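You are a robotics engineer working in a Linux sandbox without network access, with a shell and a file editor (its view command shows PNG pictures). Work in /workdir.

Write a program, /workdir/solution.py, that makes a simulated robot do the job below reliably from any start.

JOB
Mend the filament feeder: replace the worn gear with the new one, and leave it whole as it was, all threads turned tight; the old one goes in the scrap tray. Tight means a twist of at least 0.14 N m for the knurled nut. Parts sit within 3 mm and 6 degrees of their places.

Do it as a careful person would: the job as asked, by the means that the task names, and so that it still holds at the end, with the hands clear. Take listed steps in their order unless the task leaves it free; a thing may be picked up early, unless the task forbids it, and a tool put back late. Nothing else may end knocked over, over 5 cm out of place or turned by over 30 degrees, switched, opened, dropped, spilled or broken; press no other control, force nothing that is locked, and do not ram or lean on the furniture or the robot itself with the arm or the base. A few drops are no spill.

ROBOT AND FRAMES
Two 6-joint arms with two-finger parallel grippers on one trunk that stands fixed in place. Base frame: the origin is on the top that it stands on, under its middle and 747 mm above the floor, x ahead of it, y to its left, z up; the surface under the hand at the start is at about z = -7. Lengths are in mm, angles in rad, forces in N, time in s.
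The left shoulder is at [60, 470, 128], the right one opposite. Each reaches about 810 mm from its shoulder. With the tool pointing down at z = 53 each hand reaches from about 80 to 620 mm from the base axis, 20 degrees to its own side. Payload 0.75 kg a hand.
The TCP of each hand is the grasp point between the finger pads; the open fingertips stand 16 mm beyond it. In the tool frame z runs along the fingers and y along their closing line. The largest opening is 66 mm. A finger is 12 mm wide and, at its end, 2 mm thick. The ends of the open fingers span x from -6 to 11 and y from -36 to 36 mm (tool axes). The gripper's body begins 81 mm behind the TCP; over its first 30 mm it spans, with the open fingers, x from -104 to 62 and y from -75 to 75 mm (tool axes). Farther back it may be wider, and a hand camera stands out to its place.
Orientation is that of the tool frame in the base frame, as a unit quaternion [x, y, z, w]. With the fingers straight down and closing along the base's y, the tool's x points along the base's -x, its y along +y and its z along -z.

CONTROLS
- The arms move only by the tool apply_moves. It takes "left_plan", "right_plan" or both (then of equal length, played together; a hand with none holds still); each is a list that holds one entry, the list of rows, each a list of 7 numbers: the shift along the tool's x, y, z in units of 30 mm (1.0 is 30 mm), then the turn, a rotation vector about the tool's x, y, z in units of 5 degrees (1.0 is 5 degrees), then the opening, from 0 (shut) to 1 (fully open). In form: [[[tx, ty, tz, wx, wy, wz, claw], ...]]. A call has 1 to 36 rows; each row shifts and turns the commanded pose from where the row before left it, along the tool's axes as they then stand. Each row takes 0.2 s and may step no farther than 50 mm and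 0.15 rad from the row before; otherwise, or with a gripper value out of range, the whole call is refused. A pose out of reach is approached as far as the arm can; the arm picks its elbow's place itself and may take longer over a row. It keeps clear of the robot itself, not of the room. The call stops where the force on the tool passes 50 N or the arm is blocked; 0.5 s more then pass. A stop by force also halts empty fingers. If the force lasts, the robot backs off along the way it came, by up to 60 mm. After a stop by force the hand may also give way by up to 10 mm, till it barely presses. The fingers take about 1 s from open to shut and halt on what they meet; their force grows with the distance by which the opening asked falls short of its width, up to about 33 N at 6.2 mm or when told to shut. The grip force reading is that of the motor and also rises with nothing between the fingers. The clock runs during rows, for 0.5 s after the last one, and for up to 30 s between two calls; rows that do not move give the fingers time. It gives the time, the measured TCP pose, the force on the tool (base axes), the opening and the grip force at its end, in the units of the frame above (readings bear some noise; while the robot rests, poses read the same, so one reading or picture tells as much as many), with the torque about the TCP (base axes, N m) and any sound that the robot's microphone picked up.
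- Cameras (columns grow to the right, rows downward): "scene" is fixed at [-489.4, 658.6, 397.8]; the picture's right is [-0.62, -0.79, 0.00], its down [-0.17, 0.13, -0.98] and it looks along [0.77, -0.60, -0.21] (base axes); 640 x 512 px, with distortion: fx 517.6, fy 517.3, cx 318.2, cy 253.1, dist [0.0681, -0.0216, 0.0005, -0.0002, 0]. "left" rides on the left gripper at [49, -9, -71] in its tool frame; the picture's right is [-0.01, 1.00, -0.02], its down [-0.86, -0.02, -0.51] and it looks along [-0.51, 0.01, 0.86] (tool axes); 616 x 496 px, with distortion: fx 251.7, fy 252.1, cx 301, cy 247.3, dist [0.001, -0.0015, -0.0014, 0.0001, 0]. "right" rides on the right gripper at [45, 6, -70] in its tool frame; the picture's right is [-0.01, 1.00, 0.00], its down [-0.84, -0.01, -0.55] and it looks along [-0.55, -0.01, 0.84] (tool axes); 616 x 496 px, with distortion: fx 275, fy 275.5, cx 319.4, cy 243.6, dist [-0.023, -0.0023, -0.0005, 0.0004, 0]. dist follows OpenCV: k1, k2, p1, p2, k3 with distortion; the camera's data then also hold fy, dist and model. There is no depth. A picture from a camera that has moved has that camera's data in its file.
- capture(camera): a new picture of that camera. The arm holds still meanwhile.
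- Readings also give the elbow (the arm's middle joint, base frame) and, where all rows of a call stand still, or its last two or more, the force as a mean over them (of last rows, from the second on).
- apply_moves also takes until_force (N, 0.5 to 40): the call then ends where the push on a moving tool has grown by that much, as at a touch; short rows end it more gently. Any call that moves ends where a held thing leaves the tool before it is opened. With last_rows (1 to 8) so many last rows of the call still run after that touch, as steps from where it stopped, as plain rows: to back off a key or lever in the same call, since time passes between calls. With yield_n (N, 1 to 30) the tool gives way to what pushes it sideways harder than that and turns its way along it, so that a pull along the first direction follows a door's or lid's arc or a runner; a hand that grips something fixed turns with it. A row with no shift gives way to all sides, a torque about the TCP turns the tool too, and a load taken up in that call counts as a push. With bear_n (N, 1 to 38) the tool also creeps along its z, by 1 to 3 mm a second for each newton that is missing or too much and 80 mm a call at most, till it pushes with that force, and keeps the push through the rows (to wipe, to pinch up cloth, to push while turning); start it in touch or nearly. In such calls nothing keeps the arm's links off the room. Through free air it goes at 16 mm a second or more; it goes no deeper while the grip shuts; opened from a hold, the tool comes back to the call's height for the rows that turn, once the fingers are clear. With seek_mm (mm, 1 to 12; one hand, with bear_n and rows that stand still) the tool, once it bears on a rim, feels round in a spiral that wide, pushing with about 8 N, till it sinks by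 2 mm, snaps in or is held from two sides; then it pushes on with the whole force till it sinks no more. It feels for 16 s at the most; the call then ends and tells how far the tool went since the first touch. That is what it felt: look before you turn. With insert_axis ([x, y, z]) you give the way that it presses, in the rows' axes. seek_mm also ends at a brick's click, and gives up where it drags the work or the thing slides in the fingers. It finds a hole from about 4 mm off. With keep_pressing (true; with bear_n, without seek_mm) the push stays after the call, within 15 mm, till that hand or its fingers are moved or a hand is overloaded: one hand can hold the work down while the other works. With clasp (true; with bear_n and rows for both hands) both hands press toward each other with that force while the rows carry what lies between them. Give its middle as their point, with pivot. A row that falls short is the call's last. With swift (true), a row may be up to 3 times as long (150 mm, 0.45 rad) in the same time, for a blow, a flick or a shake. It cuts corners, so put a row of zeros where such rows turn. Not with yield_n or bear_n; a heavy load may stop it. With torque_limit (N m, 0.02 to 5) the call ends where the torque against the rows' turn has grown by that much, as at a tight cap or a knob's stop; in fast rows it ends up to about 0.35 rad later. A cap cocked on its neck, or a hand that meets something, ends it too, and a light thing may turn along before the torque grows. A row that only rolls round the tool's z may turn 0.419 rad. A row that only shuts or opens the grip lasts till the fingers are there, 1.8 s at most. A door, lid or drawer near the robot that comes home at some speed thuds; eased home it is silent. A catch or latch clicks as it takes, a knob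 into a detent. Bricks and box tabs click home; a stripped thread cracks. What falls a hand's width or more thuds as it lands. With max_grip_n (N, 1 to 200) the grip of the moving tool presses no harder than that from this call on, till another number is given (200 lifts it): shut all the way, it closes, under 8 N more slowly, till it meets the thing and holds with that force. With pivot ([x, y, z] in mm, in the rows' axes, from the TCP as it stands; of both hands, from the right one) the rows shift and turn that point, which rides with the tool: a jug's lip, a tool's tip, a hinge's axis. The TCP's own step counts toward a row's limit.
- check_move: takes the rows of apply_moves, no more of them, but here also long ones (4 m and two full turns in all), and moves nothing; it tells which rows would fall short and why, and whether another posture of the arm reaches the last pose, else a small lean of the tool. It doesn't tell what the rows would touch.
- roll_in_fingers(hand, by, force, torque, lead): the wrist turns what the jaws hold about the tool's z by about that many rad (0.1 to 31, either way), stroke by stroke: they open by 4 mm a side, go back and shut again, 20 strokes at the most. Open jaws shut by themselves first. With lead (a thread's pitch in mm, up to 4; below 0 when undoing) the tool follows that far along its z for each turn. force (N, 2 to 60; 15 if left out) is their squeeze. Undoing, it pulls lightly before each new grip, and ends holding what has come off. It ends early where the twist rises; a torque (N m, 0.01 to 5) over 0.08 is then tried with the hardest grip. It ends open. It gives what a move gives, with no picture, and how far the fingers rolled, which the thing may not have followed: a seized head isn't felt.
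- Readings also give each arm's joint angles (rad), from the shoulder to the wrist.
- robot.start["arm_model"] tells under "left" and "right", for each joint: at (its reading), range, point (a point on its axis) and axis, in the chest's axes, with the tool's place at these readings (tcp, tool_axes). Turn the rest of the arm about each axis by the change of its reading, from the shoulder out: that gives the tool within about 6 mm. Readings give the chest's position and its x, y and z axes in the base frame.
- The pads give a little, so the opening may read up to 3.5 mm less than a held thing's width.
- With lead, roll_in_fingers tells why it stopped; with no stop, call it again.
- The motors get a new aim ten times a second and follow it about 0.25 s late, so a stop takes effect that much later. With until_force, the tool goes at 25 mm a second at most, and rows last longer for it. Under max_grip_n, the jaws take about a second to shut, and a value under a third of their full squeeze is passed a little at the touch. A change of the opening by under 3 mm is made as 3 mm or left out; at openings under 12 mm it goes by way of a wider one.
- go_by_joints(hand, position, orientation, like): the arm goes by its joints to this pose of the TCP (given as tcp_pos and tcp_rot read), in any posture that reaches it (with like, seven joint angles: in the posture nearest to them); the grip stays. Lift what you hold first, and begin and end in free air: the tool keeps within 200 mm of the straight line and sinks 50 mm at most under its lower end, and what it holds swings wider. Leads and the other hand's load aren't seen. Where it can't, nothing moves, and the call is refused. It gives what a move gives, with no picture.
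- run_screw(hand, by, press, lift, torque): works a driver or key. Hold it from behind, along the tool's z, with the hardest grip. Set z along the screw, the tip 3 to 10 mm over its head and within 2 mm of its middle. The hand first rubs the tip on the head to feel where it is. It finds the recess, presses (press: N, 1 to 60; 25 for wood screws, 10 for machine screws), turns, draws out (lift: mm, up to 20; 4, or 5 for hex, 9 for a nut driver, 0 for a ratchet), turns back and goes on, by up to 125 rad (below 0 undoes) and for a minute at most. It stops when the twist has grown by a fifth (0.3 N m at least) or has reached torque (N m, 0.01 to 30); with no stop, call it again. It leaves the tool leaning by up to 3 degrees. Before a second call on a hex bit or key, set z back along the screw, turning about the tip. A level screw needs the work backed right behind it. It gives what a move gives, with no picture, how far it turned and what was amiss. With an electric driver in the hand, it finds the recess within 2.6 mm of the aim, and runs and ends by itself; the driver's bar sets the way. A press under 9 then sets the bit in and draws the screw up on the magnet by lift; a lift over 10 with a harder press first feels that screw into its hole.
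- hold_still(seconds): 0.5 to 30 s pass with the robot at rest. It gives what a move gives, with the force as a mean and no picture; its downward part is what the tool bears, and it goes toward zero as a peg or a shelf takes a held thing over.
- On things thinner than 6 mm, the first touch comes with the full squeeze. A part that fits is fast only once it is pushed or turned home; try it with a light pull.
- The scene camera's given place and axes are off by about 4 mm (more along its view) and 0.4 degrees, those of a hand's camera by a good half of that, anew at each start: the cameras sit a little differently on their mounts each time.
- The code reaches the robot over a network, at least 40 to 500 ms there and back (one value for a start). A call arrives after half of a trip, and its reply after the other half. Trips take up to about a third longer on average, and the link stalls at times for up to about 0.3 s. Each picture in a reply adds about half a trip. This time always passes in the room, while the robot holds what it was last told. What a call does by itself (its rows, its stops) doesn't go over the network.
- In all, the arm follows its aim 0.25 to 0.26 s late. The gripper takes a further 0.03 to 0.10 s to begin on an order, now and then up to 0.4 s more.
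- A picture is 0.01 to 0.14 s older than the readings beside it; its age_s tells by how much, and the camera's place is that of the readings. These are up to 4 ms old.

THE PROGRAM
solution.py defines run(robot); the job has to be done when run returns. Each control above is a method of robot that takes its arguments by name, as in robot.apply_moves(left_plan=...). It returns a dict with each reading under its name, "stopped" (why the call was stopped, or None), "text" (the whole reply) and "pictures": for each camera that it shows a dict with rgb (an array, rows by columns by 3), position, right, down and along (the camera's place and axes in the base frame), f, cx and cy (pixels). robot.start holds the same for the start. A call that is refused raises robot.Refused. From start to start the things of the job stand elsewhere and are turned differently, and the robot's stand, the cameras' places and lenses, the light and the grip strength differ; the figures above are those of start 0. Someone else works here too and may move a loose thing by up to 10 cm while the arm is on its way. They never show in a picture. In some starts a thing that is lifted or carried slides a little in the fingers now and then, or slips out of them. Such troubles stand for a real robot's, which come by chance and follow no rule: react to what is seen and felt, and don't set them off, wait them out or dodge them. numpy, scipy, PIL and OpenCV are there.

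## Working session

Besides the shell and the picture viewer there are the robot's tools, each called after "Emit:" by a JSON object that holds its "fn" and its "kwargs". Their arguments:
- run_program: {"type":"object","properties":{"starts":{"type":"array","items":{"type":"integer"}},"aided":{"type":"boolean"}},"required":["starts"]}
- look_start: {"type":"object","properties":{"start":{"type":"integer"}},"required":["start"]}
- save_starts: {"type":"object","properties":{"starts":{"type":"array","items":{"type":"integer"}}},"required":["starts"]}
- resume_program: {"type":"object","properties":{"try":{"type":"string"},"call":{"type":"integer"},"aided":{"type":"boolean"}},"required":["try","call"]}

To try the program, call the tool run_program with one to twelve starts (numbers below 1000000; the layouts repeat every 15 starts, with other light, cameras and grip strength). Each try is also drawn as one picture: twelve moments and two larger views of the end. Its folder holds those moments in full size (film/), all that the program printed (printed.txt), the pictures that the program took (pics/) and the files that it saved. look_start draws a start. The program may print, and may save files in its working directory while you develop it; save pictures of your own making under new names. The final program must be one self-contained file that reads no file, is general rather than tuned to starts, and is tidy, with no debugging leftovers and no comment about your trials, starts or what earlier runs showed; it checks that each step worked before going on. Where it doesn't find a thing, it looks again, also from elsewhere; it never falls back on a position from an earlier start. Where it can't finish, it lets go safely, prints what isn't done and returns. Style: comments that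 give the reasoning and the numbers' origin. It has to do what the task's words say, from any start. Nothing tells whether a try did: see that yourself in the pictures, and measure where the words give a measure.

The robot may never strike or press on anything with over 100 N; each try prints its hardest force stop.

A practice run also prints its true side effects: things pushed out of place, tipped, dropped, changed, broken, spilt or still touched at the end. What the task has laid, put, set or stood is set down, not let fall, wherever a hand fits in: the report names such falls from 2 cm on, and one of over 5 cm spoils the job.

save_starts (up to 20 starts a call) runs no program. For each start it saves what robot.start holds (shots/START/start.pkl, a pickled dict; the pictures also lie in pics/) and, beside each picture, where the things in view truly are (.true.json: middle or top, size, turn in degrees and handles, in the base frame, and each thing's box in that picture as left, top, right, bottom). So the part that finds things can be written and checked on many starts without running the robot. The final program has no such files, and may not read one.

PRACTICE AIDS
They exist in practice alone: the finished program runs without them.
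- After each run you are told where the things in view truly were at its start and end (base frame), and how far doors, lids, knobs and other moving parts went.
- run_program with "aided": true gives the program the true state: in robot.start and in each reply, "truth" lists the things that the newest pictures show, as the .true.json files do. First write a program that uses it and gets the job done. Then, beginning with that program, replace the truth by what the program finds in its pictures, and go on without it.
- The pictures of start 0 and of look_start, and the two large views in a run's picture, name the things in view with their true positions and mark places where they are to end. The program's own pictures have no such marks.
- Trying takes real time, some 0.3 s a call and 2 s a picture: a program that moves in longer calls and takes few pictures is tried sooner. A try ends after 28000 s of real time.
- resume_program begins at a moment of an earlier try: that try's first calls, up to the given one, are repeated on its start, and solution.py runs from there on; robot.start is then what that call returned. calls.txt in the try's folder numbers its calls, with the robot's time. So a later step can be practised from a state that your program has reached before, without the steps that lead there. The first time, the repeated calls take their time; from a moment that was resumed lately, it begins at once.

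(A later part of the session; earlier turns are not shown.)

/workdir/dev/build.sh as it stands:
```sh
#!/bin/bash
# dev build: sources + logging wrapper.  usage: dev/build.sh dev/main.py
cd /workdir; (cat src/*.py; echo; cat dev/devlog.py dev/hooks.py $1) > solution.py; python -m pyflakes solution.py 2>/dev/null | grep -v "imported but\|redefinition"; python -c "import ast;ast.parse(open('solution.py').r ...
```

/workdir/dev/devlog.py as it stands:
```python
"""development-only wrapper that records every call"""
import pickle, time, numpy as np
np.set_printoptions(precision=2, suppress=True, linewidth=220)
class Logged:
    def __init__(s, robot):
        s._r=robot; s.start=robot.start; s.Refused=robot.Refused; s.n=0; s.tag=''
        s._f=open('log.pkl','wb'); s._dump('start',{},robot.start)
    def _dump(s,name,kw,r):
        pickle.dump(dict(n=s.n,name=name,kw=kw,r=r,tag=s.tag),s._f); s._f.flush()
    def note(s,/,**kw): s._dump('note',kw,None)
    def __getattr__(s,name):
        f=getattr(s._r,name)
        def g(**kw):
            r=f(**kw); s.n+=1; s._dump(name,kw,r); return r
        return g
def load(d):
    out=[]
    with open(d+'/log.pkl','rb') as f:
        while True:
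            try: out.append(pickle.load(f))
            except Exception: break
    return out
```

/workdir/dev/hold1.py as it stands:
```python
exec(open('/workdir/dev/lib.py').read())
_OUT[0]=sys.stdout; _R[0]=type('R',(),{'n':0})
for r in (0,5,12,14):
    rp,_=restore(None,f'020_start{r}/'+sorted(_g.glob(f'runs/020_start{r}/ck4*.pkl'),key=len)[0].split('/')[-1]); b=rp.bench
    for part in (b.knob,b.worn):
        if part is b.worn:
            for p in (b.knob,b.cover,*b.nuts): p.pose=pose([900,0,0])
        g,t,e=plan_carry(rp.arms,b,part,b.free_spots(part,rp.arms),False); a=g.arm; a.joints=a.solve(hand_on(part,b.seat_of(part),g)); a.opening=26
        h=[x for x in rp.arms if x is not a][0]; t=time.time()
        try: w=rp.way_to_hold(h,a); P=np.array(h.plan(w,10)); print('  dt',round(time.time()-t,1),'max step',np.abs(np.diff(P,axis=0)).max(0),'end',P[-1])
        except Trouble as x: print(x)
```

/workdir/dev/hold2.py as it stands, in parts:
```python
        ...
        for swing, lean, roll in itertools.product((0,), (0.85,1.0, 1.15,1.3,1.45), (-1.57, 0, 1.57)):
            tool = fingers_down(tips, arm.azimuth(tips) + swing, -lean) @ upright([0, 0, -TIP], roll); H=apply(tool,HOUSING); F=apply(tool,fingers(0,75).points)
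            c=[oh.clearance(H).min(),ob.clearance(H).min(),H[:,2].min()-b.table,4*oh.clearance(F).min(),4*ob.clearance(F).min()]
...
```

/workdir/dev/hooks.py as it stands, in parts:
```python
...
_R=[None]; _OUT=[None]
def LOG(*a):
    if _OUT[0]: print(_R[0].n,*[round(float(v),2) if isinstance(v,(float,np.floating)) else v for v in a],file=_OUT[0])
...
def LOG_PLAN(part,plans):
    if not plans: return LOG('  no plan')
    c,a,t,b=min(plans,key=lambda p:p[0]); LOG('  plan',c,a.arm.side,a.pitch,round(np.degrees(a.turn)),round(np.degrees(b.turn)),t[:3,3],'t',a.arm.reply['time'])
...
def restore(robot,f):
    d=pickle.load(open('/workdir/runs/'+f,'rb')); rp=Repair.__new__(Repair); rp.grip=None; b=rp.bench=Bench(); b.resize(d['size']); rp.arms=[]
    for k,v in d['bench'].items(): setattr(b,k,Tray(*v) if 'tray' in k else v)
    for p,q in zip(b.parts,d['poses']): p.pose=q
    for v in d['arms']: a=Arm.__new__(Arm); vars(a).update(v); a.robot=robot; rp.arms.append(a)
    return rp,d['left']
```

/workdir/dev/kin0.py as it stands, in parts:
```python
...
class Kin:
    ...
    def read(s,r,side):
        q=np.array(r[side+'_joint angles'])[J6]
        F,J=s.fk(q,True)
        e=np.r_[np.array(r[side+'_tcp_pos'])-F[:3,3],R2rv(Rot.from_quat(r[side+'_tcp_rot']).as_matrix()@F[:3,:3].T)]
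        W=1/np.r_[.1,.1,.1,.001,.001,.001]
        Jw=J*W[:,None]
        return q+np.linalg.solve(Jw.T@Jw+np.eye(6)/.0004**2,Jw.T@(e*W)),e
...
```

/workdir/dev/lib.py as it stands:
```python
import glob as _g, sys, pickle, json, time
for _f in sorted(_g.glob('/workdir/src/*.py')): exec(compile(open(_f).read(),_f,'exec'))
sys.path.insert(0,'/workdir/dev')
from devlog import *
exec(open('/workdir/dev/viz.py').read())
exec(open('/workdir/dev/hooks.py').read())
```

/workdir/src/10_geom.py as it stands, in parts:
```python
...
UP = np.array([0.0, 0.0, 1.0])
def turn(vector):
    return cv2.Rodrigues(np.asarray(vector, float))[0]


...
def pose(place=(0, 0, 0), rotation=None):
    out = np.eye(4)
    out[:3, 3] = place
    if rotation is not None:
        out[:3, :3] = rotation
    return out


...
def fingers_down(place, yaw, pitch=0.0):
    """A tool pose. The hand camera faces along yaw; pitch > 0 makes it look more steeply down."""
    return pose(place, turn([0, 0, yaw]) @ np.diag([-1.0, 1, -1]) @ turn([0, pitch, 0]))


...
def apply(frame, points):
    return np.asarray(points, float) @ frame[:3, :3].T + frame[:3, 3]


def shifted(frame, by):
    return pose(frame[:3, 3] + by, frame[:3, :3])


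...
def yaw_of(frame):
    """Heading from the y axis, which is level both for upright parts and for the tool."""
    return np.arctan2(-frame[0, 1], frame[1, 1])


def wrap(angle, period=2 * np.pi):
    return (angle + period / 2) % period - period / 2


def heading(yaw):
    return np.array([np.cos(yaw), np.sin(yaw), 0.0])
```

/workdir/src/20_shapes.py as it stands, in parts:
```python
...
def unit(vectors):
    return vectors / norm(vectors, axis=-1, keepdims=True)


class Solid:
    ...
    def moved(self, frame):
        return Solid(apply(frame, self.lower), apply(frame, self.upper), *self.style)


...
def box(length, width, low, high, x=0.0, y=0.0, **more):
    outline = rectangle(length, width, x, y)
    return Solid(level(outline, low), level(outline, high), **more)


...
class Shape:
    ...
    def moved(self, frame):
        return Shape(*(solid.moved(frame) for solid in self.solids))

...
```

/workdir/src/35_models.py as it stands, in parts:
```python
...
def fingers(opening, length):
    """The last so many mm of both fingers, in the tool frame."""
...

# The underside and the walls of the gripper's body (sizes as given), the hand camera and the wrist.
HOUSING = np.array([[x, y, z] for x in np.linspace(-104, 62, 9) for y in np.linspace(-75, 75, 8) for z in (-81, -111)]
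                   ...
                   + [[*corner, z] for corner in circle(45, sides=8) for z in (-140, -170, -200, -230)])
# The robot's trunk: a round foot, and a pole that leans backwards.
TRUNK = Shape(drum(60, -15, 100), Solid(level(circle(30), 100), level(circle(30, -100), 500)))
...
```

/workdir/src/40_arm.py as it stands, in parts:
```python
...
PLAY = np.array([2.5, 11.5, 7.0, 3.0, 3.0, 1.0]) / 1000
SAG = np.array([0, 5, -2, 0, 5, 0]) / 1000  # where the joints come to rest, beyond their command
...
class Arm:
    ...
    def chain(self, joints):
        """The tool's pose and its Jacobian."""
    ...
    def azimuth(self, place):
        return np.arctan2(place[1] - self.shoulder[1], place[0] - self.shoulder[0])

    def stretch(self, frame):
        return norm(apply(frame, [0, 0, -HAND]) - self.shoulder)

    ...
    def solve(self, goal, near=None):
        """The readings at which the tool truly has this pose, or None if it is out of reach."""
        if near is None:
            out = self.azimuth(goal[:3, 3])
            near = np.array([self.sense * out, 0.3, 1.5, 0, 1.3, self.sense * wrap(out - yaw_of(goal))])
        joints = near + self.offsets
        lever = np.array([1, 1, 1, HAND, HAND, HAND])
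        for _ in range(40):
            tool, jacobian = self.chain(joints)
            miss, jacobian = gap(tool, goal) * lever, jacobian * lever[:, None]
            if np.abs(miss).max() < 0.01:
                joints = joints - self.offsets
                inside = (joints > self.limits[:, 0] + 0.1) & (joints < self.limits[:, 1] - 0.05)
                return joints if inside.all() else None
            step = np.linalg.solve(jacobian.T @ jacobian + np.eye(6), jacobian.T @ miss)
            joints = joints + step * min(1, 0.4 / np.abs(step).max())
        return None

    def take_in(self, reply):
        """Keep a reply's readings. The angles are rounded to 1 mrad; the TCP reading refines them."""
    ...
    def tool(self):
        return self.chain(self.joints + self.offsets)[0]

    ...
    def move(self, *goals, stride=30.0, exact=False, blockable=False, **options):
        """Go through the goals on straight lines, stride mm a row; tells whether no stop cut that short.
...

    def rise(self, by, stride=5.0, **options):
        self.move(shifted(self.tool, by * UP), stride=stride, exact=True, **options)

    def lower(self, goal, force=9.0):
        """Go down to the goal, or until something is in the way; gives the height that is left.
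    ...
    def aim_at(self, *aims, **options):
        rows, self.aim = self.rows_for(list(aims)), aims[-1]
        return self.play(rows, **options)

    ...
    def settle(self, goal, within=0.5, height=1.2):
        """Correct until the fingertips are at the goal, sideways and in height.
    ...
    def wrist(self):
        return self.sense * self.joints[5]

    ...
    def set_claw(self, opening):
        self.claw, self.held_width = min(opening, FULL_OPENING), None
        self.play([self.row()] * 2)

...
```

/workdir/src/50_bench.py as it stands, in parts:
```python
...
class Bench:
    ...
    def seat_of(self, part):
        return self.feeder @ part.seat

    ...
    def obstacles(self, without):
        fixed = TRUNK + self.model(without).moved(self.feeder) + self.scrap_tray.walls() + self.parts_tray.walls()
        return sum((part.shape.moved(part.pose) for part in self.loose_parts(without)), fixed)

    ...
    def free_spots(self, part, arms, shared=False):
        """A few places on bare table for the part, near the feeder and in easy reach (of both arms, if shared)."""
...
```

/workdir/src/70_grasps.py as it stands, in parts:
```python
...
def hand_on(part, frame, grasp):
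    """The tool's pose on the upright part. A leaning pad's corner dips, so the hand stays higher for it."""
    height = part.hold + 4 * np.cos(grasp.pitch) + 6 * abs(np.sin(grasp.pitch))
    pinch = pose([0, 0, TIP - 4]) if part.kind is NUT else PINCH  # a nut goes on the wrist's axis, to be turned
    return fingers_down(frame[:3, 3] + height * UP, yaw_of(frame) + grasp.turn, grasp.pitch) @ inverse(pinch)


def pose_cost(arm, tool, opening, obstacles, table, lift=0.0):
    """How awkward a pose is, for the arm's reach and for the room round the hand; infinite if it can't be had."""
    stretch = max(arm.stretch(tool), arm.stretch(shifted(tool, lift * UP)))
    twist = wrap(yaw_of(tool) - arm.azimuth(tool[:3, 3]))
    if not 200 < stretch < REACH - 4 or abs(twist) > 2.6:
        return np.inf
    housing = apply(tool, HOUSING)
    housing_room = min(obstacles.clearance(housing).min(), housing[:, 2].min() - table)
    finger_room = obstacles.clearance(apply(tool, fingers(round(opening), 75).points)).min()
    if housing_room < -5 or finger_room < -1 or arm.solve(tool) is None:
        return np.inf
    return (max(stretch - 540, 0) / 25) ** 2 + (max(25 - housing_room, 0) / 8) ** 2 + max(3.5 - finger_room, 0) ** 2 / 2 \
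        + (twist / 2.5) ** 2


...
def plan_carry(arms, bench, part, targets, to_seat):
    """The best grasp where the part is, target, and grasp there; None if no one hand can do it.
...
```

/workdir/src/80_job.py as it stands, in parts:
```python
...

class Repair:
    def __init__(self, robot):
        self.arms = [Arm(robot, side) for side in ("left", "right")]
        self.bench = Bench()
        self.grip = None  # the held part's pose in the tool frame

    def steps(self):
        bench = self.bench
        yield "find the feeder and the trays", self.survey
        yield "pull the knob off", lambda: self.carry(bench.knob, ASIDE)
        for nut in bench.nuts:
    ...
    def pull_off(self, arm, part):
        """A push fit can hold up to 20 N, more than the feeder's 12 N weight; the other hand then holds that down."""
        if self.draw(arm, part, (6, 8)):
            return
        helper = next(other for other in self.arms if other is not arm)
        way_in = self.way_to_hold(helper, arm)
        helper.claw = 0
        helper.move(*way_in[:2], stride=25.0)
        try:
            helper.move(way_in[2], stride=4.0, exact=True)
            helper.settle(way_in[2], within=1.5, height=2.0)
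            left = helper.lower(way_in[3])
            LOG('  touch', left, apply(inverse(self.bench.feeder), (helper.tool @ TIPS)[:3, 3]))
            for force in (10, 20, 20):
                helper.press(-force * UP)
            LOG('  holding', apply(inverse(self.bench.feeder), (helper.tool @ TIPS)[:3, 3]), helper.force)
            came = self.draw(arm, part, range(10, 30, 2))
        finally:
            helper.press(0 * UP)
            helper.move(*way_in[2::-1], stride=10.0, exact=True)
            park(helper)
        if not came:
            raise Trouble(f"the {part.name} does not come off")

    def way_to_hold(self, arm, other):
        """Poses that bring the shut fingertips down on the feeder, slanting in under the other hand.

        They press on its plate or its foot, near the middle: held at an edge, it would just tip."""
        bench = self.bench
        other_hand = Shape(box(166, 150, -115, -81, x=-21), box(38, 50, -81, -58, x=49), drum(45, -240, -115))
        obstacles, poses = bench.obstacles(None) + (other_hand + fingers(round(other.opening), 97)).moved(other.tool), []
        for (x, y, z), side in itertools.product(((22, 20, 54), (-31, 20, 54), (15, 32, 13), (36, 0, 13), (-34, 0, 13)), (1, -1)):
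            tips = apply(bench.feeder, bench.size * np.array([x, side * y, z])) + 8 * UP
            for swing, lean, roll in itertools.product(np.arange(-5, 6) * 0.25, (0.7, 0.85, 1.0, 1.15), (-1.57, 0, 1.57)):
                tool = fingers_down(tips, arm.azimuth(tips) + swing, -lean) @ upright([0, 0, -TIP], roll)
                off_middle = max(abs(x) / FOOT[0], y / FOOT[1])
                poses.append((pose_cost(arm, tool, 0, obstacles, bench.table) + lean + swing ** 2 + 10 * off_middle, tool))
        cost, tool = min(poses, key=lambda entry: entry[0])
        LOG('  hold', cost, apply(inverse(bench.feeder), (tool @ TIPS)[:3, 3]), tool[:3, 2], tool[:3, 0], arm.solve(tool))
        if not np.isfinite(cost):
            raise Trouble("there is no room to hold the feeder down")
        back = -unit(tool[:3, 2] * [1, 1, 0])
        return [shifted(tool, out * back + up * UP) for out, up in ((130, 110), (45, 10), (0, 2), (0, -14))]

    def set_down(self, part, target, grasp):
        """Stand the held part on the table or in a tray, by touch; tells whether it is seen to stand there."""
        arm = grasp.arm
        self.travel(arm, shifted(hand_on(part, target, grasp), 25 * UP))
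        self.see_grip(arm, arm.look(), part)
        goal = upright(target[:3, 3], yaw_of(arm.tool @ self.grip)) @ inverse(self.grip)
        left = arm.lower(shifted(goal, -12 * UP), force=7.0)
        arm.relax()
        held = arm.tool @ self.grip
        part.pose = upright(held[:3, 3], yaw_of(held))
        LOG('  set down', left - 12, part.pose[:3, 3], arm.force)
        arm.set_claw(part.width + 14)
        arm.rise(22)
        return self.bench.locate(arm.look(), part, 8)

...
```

View /tmp/a.png

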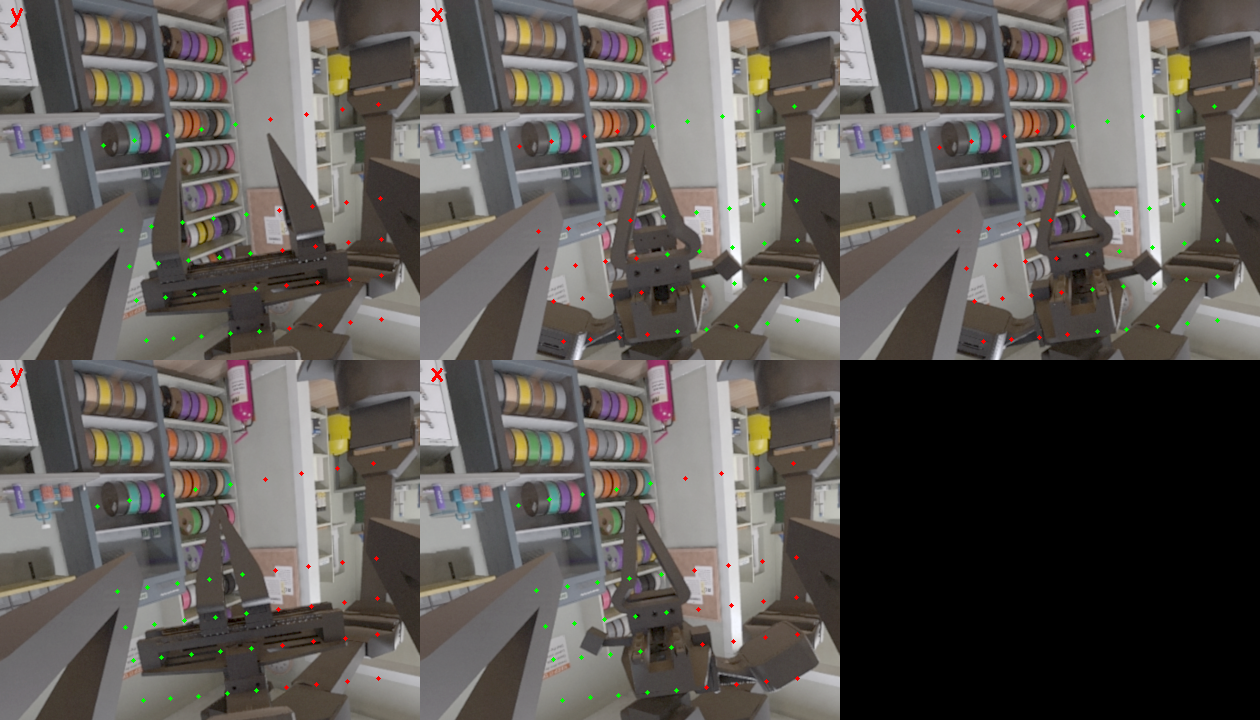

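```bash
cd /workdir && cat > dev/ed.py <<'E'
class F:
    def __init__(s,name):
        import glob; s.p=glob.glob(f'/workdir/src/{name}*.py')[0]; s.s=open(s.p).read()
    def __enter__(s): return s
    def __exit__(s,t,*a):
        if t is None: open(s.p,'w').write(s.s)
    def rep(s,a,b):
        assert s.s.count(a)>=1,a
        s.s=s.s.replace(a,b)
    def span(s,a,b,new):
        i=s.s.index(a); j=s.s.index(b,i+1) if b else len(s.s); s.s=s.s[:i]+new+s.s[j:]
E
python - <<'E'
exec(open('dev/ed.py').read())
with F('35') as f:
    f.span("# The underside and the walls","# The robot's trunk",'''# The hand behind the fingers: their rail, the camera, a bracket opposite that, and the wrist.
HOUSING = Shape(box(48, 152, -115, -74, spacing=16), box(42, 44, -92, -60, x=43, spacing=16),
                box(82, 50, -165, -103, x=-65, spacing=16), box(70, 70, -240, -115, spacing=30))
''')
with F('70') as f:
    f.rep("apply(tool, HOUSING)","apply(tool, HOUSING.points)")
    f.rep("housing_room < -5","housing_room < 3")
with F('80') as f:
    f.span("        other_hand = Shape(","                tool = fingers_down(tips",'''        obstacles, poses = bench.obstacles(None) + (HOUSING + fingers(round(other.opening), 90)).moved(other.tool), []
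        for (x, y, z), side in itertools.product(HOLDS, (1, -1)):
            tips = apply(bench.feeder, bench.size * np.array([x, side * y, z])) + 8 * UP
            for swing, lean, roll in itertools.product((-0.6, -0.3, 0, 0.3, 0.6), (0.85, 1.0, 1.15), (-1.57, 0, 1.57)):
''')
    f.rep("+ lean + swing ** 2 + 10 * off_middle","+ lean + 4 * abs(swing) + 10 * off_middle")
    f.rep('''

class Repair:''','''HOLDS = ((22, 20, 54), (36, 20, 54), (-31, 20, 54), (-38, 20, 54), (15, 32, 13), (36, 10, 13), (-34, 10, 13))


class Repair:''')
E
python dev/hold1.py | cut -c1-170
```

```text
0   plan 0.06 right 0.0 135 30 [ 290.   -140.     -9.72] t 80.6
0   hold 5.11 [-30.38  19.6   60.92] [-0.14 -0.9  -0.41] [-0.99  0.15 -0.  ] [ 1.27  0.39  2.09  2.34  0.64 -1.16]
  dt 1.1 max step [0.03 0.04 0.08 0.21 0.06 0.17] end [ 1.27  0.43  2.09  2.38  0.67 -1.21]
0   plan 0.2 right 0.0 180 60 [ 290.   -140.     -9.72] t 80.6
0   hold 7.2 [-30.38  19.6   60.92] [-0.14 -0.9  -0.41] [-0.99  0.15 -0.  ] [ 1.27  0.39  2.09  2.34  0.64 -1.16]
  dt 0.8 max step [0.03 0.04 0.08 0.21 0.06 0.17] end [ 1.27  0.43  2.09  2.38  0.67 -1.21]
0   plan 0.02 right 0.0 15 60 [ 270.   -125.     -4.12] t 92.3
0   hold 9.54 [35.21 19.56 60.81] [-0.17 -0.9  -0.41] [-0.98  0.18 -0.  ] [ 1.29  0.37  2.12  2.3   0.65 -1.03]
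  dt 1.1 max step [0.02 0.03 0.03 0.11 0.04 0.1 ] end [ 1.29  0.41  2.12  2.33  0.68 -1.08]
0   plan 0.67 right 0.0 15 60 [ 270.   -125.     -4.12] t 92.3
0   hold 10.6 [35.21 19.56 60.81] [-0.17 -0.9  -0.41] [-0.98  0.18 -0.  ] [ 1.29  0.37  2.12  2.3   0.65 -1.03]
  dt 0.7 max step [0.02 0.03 0.03 0.11 0.04 0.1 ] end [ 1.29  0.41  2.12  2.33  0.68 -1.08]
0   plan 0.02 right 0.0 165 30 [ 385.   -240.     -3.99] t 103.1
0   hold 6.66 [-35.16 -18.51  57.97] [ 0.39 -0.82 -0.41] [-0.9  -0.43 -0.  ] [ 1.12  0.48  1.92 -0.01 -0.38  1.57]
the left arm can't reach [253.  67. 171.]
0   plan 0.16 right 0.0 180 30 [ 385.   -240.     -3.99] t 103.1
0   hold 5.68 [-28.69 -18.51  57.97] [ 0.39 -0.83 -0.41] [-0.91 -0.42 -0.  ] [ 1.13  0.49  1.89 -0.01 -0.37  1.57]
the left arm can't reach [252.  61. 171.]
0   plan 0.02 left 0.0 195 300 [265.   130.     0.13] t 81.3
0   hold 10.13 [-35.38 -18.62  58.28] [ 0.15  0.9  -0.41] [ 0.99 -0.17 -0.  ] [ 1.41  0.29  2.3  -0.01 -0.57 -1.57]
the right arm can't reach [ 119. -122.  175.]
0   plan 0.15 left 0.0 180 300 [265.   130.     0.13] t 81.3
0   hold 9.96 [-35.38 -18.62  58.28] [ 0.15  0.9  -0.41] [-0.99  0.17 -0.  ] [ 1.4   0.28  2.3  -0.02 -0.57  1.57]
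the right arm can't reach [ 119. -122.  175.]
```

```bash
cd /workdir && python - <<'E'
exec(open('dev/ed.py').read())
with F('40') as f:
    f.span("            out = self.azimuth(goal[:3, 3])\n","        joints = near + self.offsets",'''            out = self.azimuth(goal[:3, 3])
            lean = np.arctan2(goal[:3, 2] @ heading(out), -goal[2, 2])
            righted = turn(np.cross(UP, heading(out)) * lean) @ goal[:3, :3]
            near = np.array([self.sense * out, 0.3, 1.5 + 0.5 * lean, 0, 1.3 - 1.5 * lean,
                             self.sense * wrap(out - yaw_of(righted))])
''')
    f.rep('''    def rise(self''','''    def swing_to(self, joints):
        """Go by the joints, where a straight line would take the wrist through its dead point."""
        tool, self.parked = self.chain(joints)[0], False
        self.take_in(self.robot.go_by_joints(hand=self.side, position=tool[:3, 3].tolist(), like=np.insert(joints, 2, 0).tolist(),
                                             orientation=Rotation.from_matrix(tool[:3, :3]).as_quat().tolist()))
        self.aim = self.joints + (joints + SAG - self.joints).clip(-PLAY, PLAY)
        LOG('  swung', self.joints, joints, self.reply['stopped'])

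    def rise(self''')
with F('80') as f:
    f.rep('''        helper.move(*way_in[:2], stride=25.0)
        try:
            helper.move(way_in[2], stride=4.0, exact=True)
            helper.settle(way_in[2], within=1.5, height=2.0)
''','''        at_rest = helper.joints
        helper.swing_to(helper.solve(way_in[0], helper.solve(way_in[2])))
        try:
            helper.move(way_in[1], stride=12.0, exact=True)
            helper.move(way_in[2], stride=3.0, exact=True)
''')
    f.rep('''            helper.move(*way_in[2::-1], stride=10.0, exact=True)
''','''            helper.move(way_in[2], stride=3.0, exact=True)
            helper.move(*way_in[1::-1], stride=12.0, exact=True)
            helper.swing_to(at_rest)
''')
    f.rep('''                poses.append((pose_cost(arm, tool, 0, obstacles, bench.table) + lean + 4 * abs(swing) + 10 * off_middle, tool))
''','''                cost = pose_cost(arm, tool, 0, obstacles, bench.table) + lean + 4 * abs(swing) + 10 * off_middle
                if np.isfinite(cost):
                    forearm, bend = np.abs(arm.solve(tool)[3:5])
                    cost += forearm + 50 * max(0.25 - bend, 0)  # a straight wrist is hard to steer
                poses.append((cost, tool))
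''')
    f.rep("((130, 110), (45, 10), (0, 2), (0, -14))","((70, 130), (45, 10), (0, 2), (0, -14))")
E
sed -i 's/try: w=rp.way_to_hold(h,a);/try: w=rp.way_to_hold(h,a); h.joints=h.solve(w[0],h.solve(w[2])); print("  first",h.joints);/' dev/hold1.py; python dev/hold1.py | grep -v plan | cut -c1-170
```

```text
0   hold 5.91 [-30.38  19.6   60.92] [-0.14 -0.9  -0.41] [-0.99  0.15 -0.  ] [ 1.27  0.39  2.09 -0.8  -0.61  1.98]
  first [ 1.16 -0.08  2.2  -1.45 -0.51  2.65]
  dt 1.1 max step [0.01 0.03 0.03 0.06 0.02 0.07] end [ 1.27  0.43  2.09 -0.76 -0.64  1.93]
0   hold 8.0 [-30.38  19.6   60.92] [-0.14 -0.9  -0.41] [-0.99  0.15 -0.  ] [ 1.27  0.39  2.09 -0.8  -0.61  1.98]
  first [ 1.16 -0.08  2.2  -1.45 -0.51  2.65]
  dt 1.2 max step [0.01 0.03 0.03 0.06 0.02 0.07] end [ 1.27  0.43  2.09 -0.76 -0.64  1.93]
0   hold 8.48 [35.21 19.56 60.81] [-0.17 -0.9  -0.41] [ 0.98 -0.18 -0.  ] [ 1.29  0.37  2.12 -0.84 -0.59 -1.03]
  first [ 1.18 -0.1   2.22 -1.52 -0.5  -0.33]
  dt 1.1 max step [0.01 0.03 0.03 0.06 0.02 0.07] end [ 1.29  0.41  2.12 -0.8  -0.62 -1.08]
0   hold 11.45 [35.21 19.56 60.81] [-0.17 -0.9  -0.41] [-0.98  0.18 -0.  ] [ 1.29  0.37  2.12 -0.85 -0.59  2.11]
  first [ 1.18 -0.1   2.22 -1.52 -0.5   2.81]
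  dt 1.0 max step [0.01 0.03 0.03 0.06 0.02 0.07] end [ 1.29  0.41  2.12 -0.81 -0.62  2.06]
0   hold 6.67 [-35.16 -18.51  57.97] [ 0.39 -0.82 -0.41] [-0.9  -0.43 -0.  ] [ 1.12  0.48  1.92 -0.01 -0.38  1.57]
  first [ 1.12  0.02  2.08 -0.02 -0.08  1.58]
  dt 1.1 max step [0.   0.03 0.04 0.   0.03 0.  ] end [ 1.12  0.52  1.92 -0.01 -0.41  1.57]
0   hold 5.7 [-28.69 -18.51  57.97] [ 0.39 -0.83 -0.41] [-0.91 -0.42 -0.  ] [ 1.13  0.49  1.89 -0.01 -0.37  1.57]
  first [ 1.13  0.03  2.06 -0.02 -0.08  1.58]
  dt 1.1 max step [0.   0.03 0.04 0.   0.03 0.  ] end [ 1.13  0.53  1.9  -0.01 -0.4   1.57]
0   hold 10.14 [-35.38 -18.62  58.28] [ 0.15  0.9  -0.41] [ 0.99 -0.17 -0.  ] [ 1.41  0.29  2.3  -0.01 -0.57 -1.57]
  first [ 1.41 -0.27  2.4  -0.01 -0.11 -1.58]
  dt 1.0 max step [0.   0.04 0.03 0.   0.04 0.  ] end [ 1.41  0.33  2.3  -0.01 -0.62 -1.57]
0   hold 9.98 [-35.38 -18.62  58.28] [ 0.15  0.9  -0.41] [-0.99  0.17 -0.  ] [ 1.4   0.28  2.3  -0.02 -0.57  1.57]
  first [ 1.4  -0.27  2.4  -0.03 -0.11  1.58]
  dt 1.1 max step [0.   0.04 0.03 0.   0.04 0.  ] end [ 1.4   0.33  2.3  -0.02 -0.62  1.57]
```

```bash
cd /workdir && python - <<'E'
exec(open('dev/ed.py').read())
with F('80') as f:
    f.span("        way_in = self.way_to_hold","            LOG('  touch', left",'''        way_in = self.way_to_hold(helper, arm)
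        at_rest, low = helper.joints, helper.solve(way_in[0])
        high = low - [0, 0.4, 0, 0, 0, 0]
        helper.set_claw(0)
        helper.swing_to(high)
        try:
            helper.aim_at(*np.linspace(high, low, 9)[1:])
            helper.move(way_in[1], stride=10.0, exact=True)
            helper.move(way_in[2], stride=3.0, exact=True)
            left = helper.lower(shifted(way_in[2], -14 * UP))
''')
    f.span("            helper.move(*way_in[1::-1]","            helper.swing_to(at_rest)",'''            helper.move(way_in[0], stride=10.0, exact=True)
            helper.aim_at(*np.linspace(low, high, 7)[1:])
''')
    f.span("        back = -unit(tool","    def set_down",'''        return [tool @ pose([0, 0, -back]) for back in (110, 20, 0)]

''')
    f.rep('''hard to steer
''','''hard to steer
                    cost += max(pose_cost(arm, tool @ pose([0, 0, -back]), 0, obstacles, bench.table) for back in (40, 80, 110))
''')
E
cat > dev/hold1.py <<'E'
exec(open('/workdir/dev/lib.py').read())
_OUT[0]=sys.stdout; _R[0]=type('R',(),{'n':0}); LOG_PLAN=lambda *a:0
for d in sys.argv[1:]:
    rp,_=restore(None,sorted(_g.glob(f'{d}/ck*.pkl'),key=lambda f:int(f.split('ck')[-1][:-4]))[0].split('runs/')[-1]); b=rp.bench
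    for part in (b.knob,b.worn):
        if part is b.worn:
            for p in (b.knob,b.cover,*b.nuts): p.pose=pose([900,0,0])
        g,t,e=plan_carry(rp.arms,b,part,b.free_spots(part,rp.arms),False); a=g.arm; a.joints=a.solve(hand_on(part,b.seat_of(part),g)); a.opening=26
        h=[x for x in rp.arms if x is not a][0]; t=time.time()
        try: w=rp.way_to_hold(h,a); print('     low',h.solve(w[0]),round(h.stretch(w[0])))
        except Trouble as x: print(x)
print(h.limits.T)
E
python dev/hold1.py runs/020* | cut -c1-170
```

```text
0   hold 6.54 [-30.38  19.6   60.92] [-0.14 -0.9  -0.41] [-0.99  0.15 -0.  ] [ 1.27  0.39  2.09 -0.8  -0.61  1.98]
     low [ 1.09  0.07  2.4  -1.04 -0.68  2.11] 270
0   hold 8.24 [-30.38  19.6   60.92] [-0.14 -0.9  -0.41] [-0.99  0.15 -0.  ] [ 1.27  0.39  2.09 -0.8  -0.61  1.98]
     low [ 1.09  0.07  2.4  -1.04 -0.68  2.11] 270
0   hold 7.69 [-35.16 -18.51  57.97] [ 0.39 -0.82 -0.41] [-0.9  -0.43 -0.  ] [ 1.12  0.48  1.92 -0.01 -0.38  1.57]
     low [ 1.12  0.13  2.3  -0.01 -0.41  1.57] 300
0   hold 6.71 [-28.69 -18.51  57.97] [ 0.39 -0.83 -0.41] [-0.91 -0.42 -0.  ] [ 1.13  0.49  1.89 -0.01 -0.37  1.57]
     low [ 1.13  0.15  2.28 -0.01 -0.41  1.57] 305
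0   hold 11.07 [-35.38 -18.62  58.28] [ 0.15  0.9  -0.41] [ 0.99 -0.17 -0.  ] [ 1.41  0.29  2.3  -0.01 -0.57 -1.57]
     low [ 1.41 -0.12  2.63 -0.01 -0.5  -1.57] 210
0   hold 11.61 [-35.38 -18.62  58.28] [ 0.15  0.9  -0.41] [-0.99  0.17 -0.  ] [ 1.4   0.28  2.3  -0.02 -0.57  1.57]
     low [ 1.4  -0.12  2.63 -0.02 -0.5   1.58] 210
0   hold 9.17 [35.21 19.56 60.81] [-0.17 -0.9  -0.41] [ 0.98 -0.18 -0.  ] [ 1.29  0.37  2.12 -0.84 -0.59 -1.03]
     low [ 1.12  0.04  2.42 -1.1  -0.66 -0.89] 267
0   hold 12.86 [35.21 19.56 60.81] [-0.17 -0.9  -0.41] [-0.98  0.18 -0.  ] [ 1.29  0.37  2.12 -0.85 -0.59  2.11]
     low [ 1.12  0.04  2.42 -1.1  -0.66  2.25] 267
[[-3.05 -1.82  0.03 -3.05 -1.83 -3.05]
 [ 3.05  1.22  3.11  3.05  2.2   3.05]]
```

```bash
cd /workdir && sed -i 's/if not 200 < stretch/if not 170 < stretch/' src/70_grasps.py && dev/build.sh
```

```text
(no output)
```

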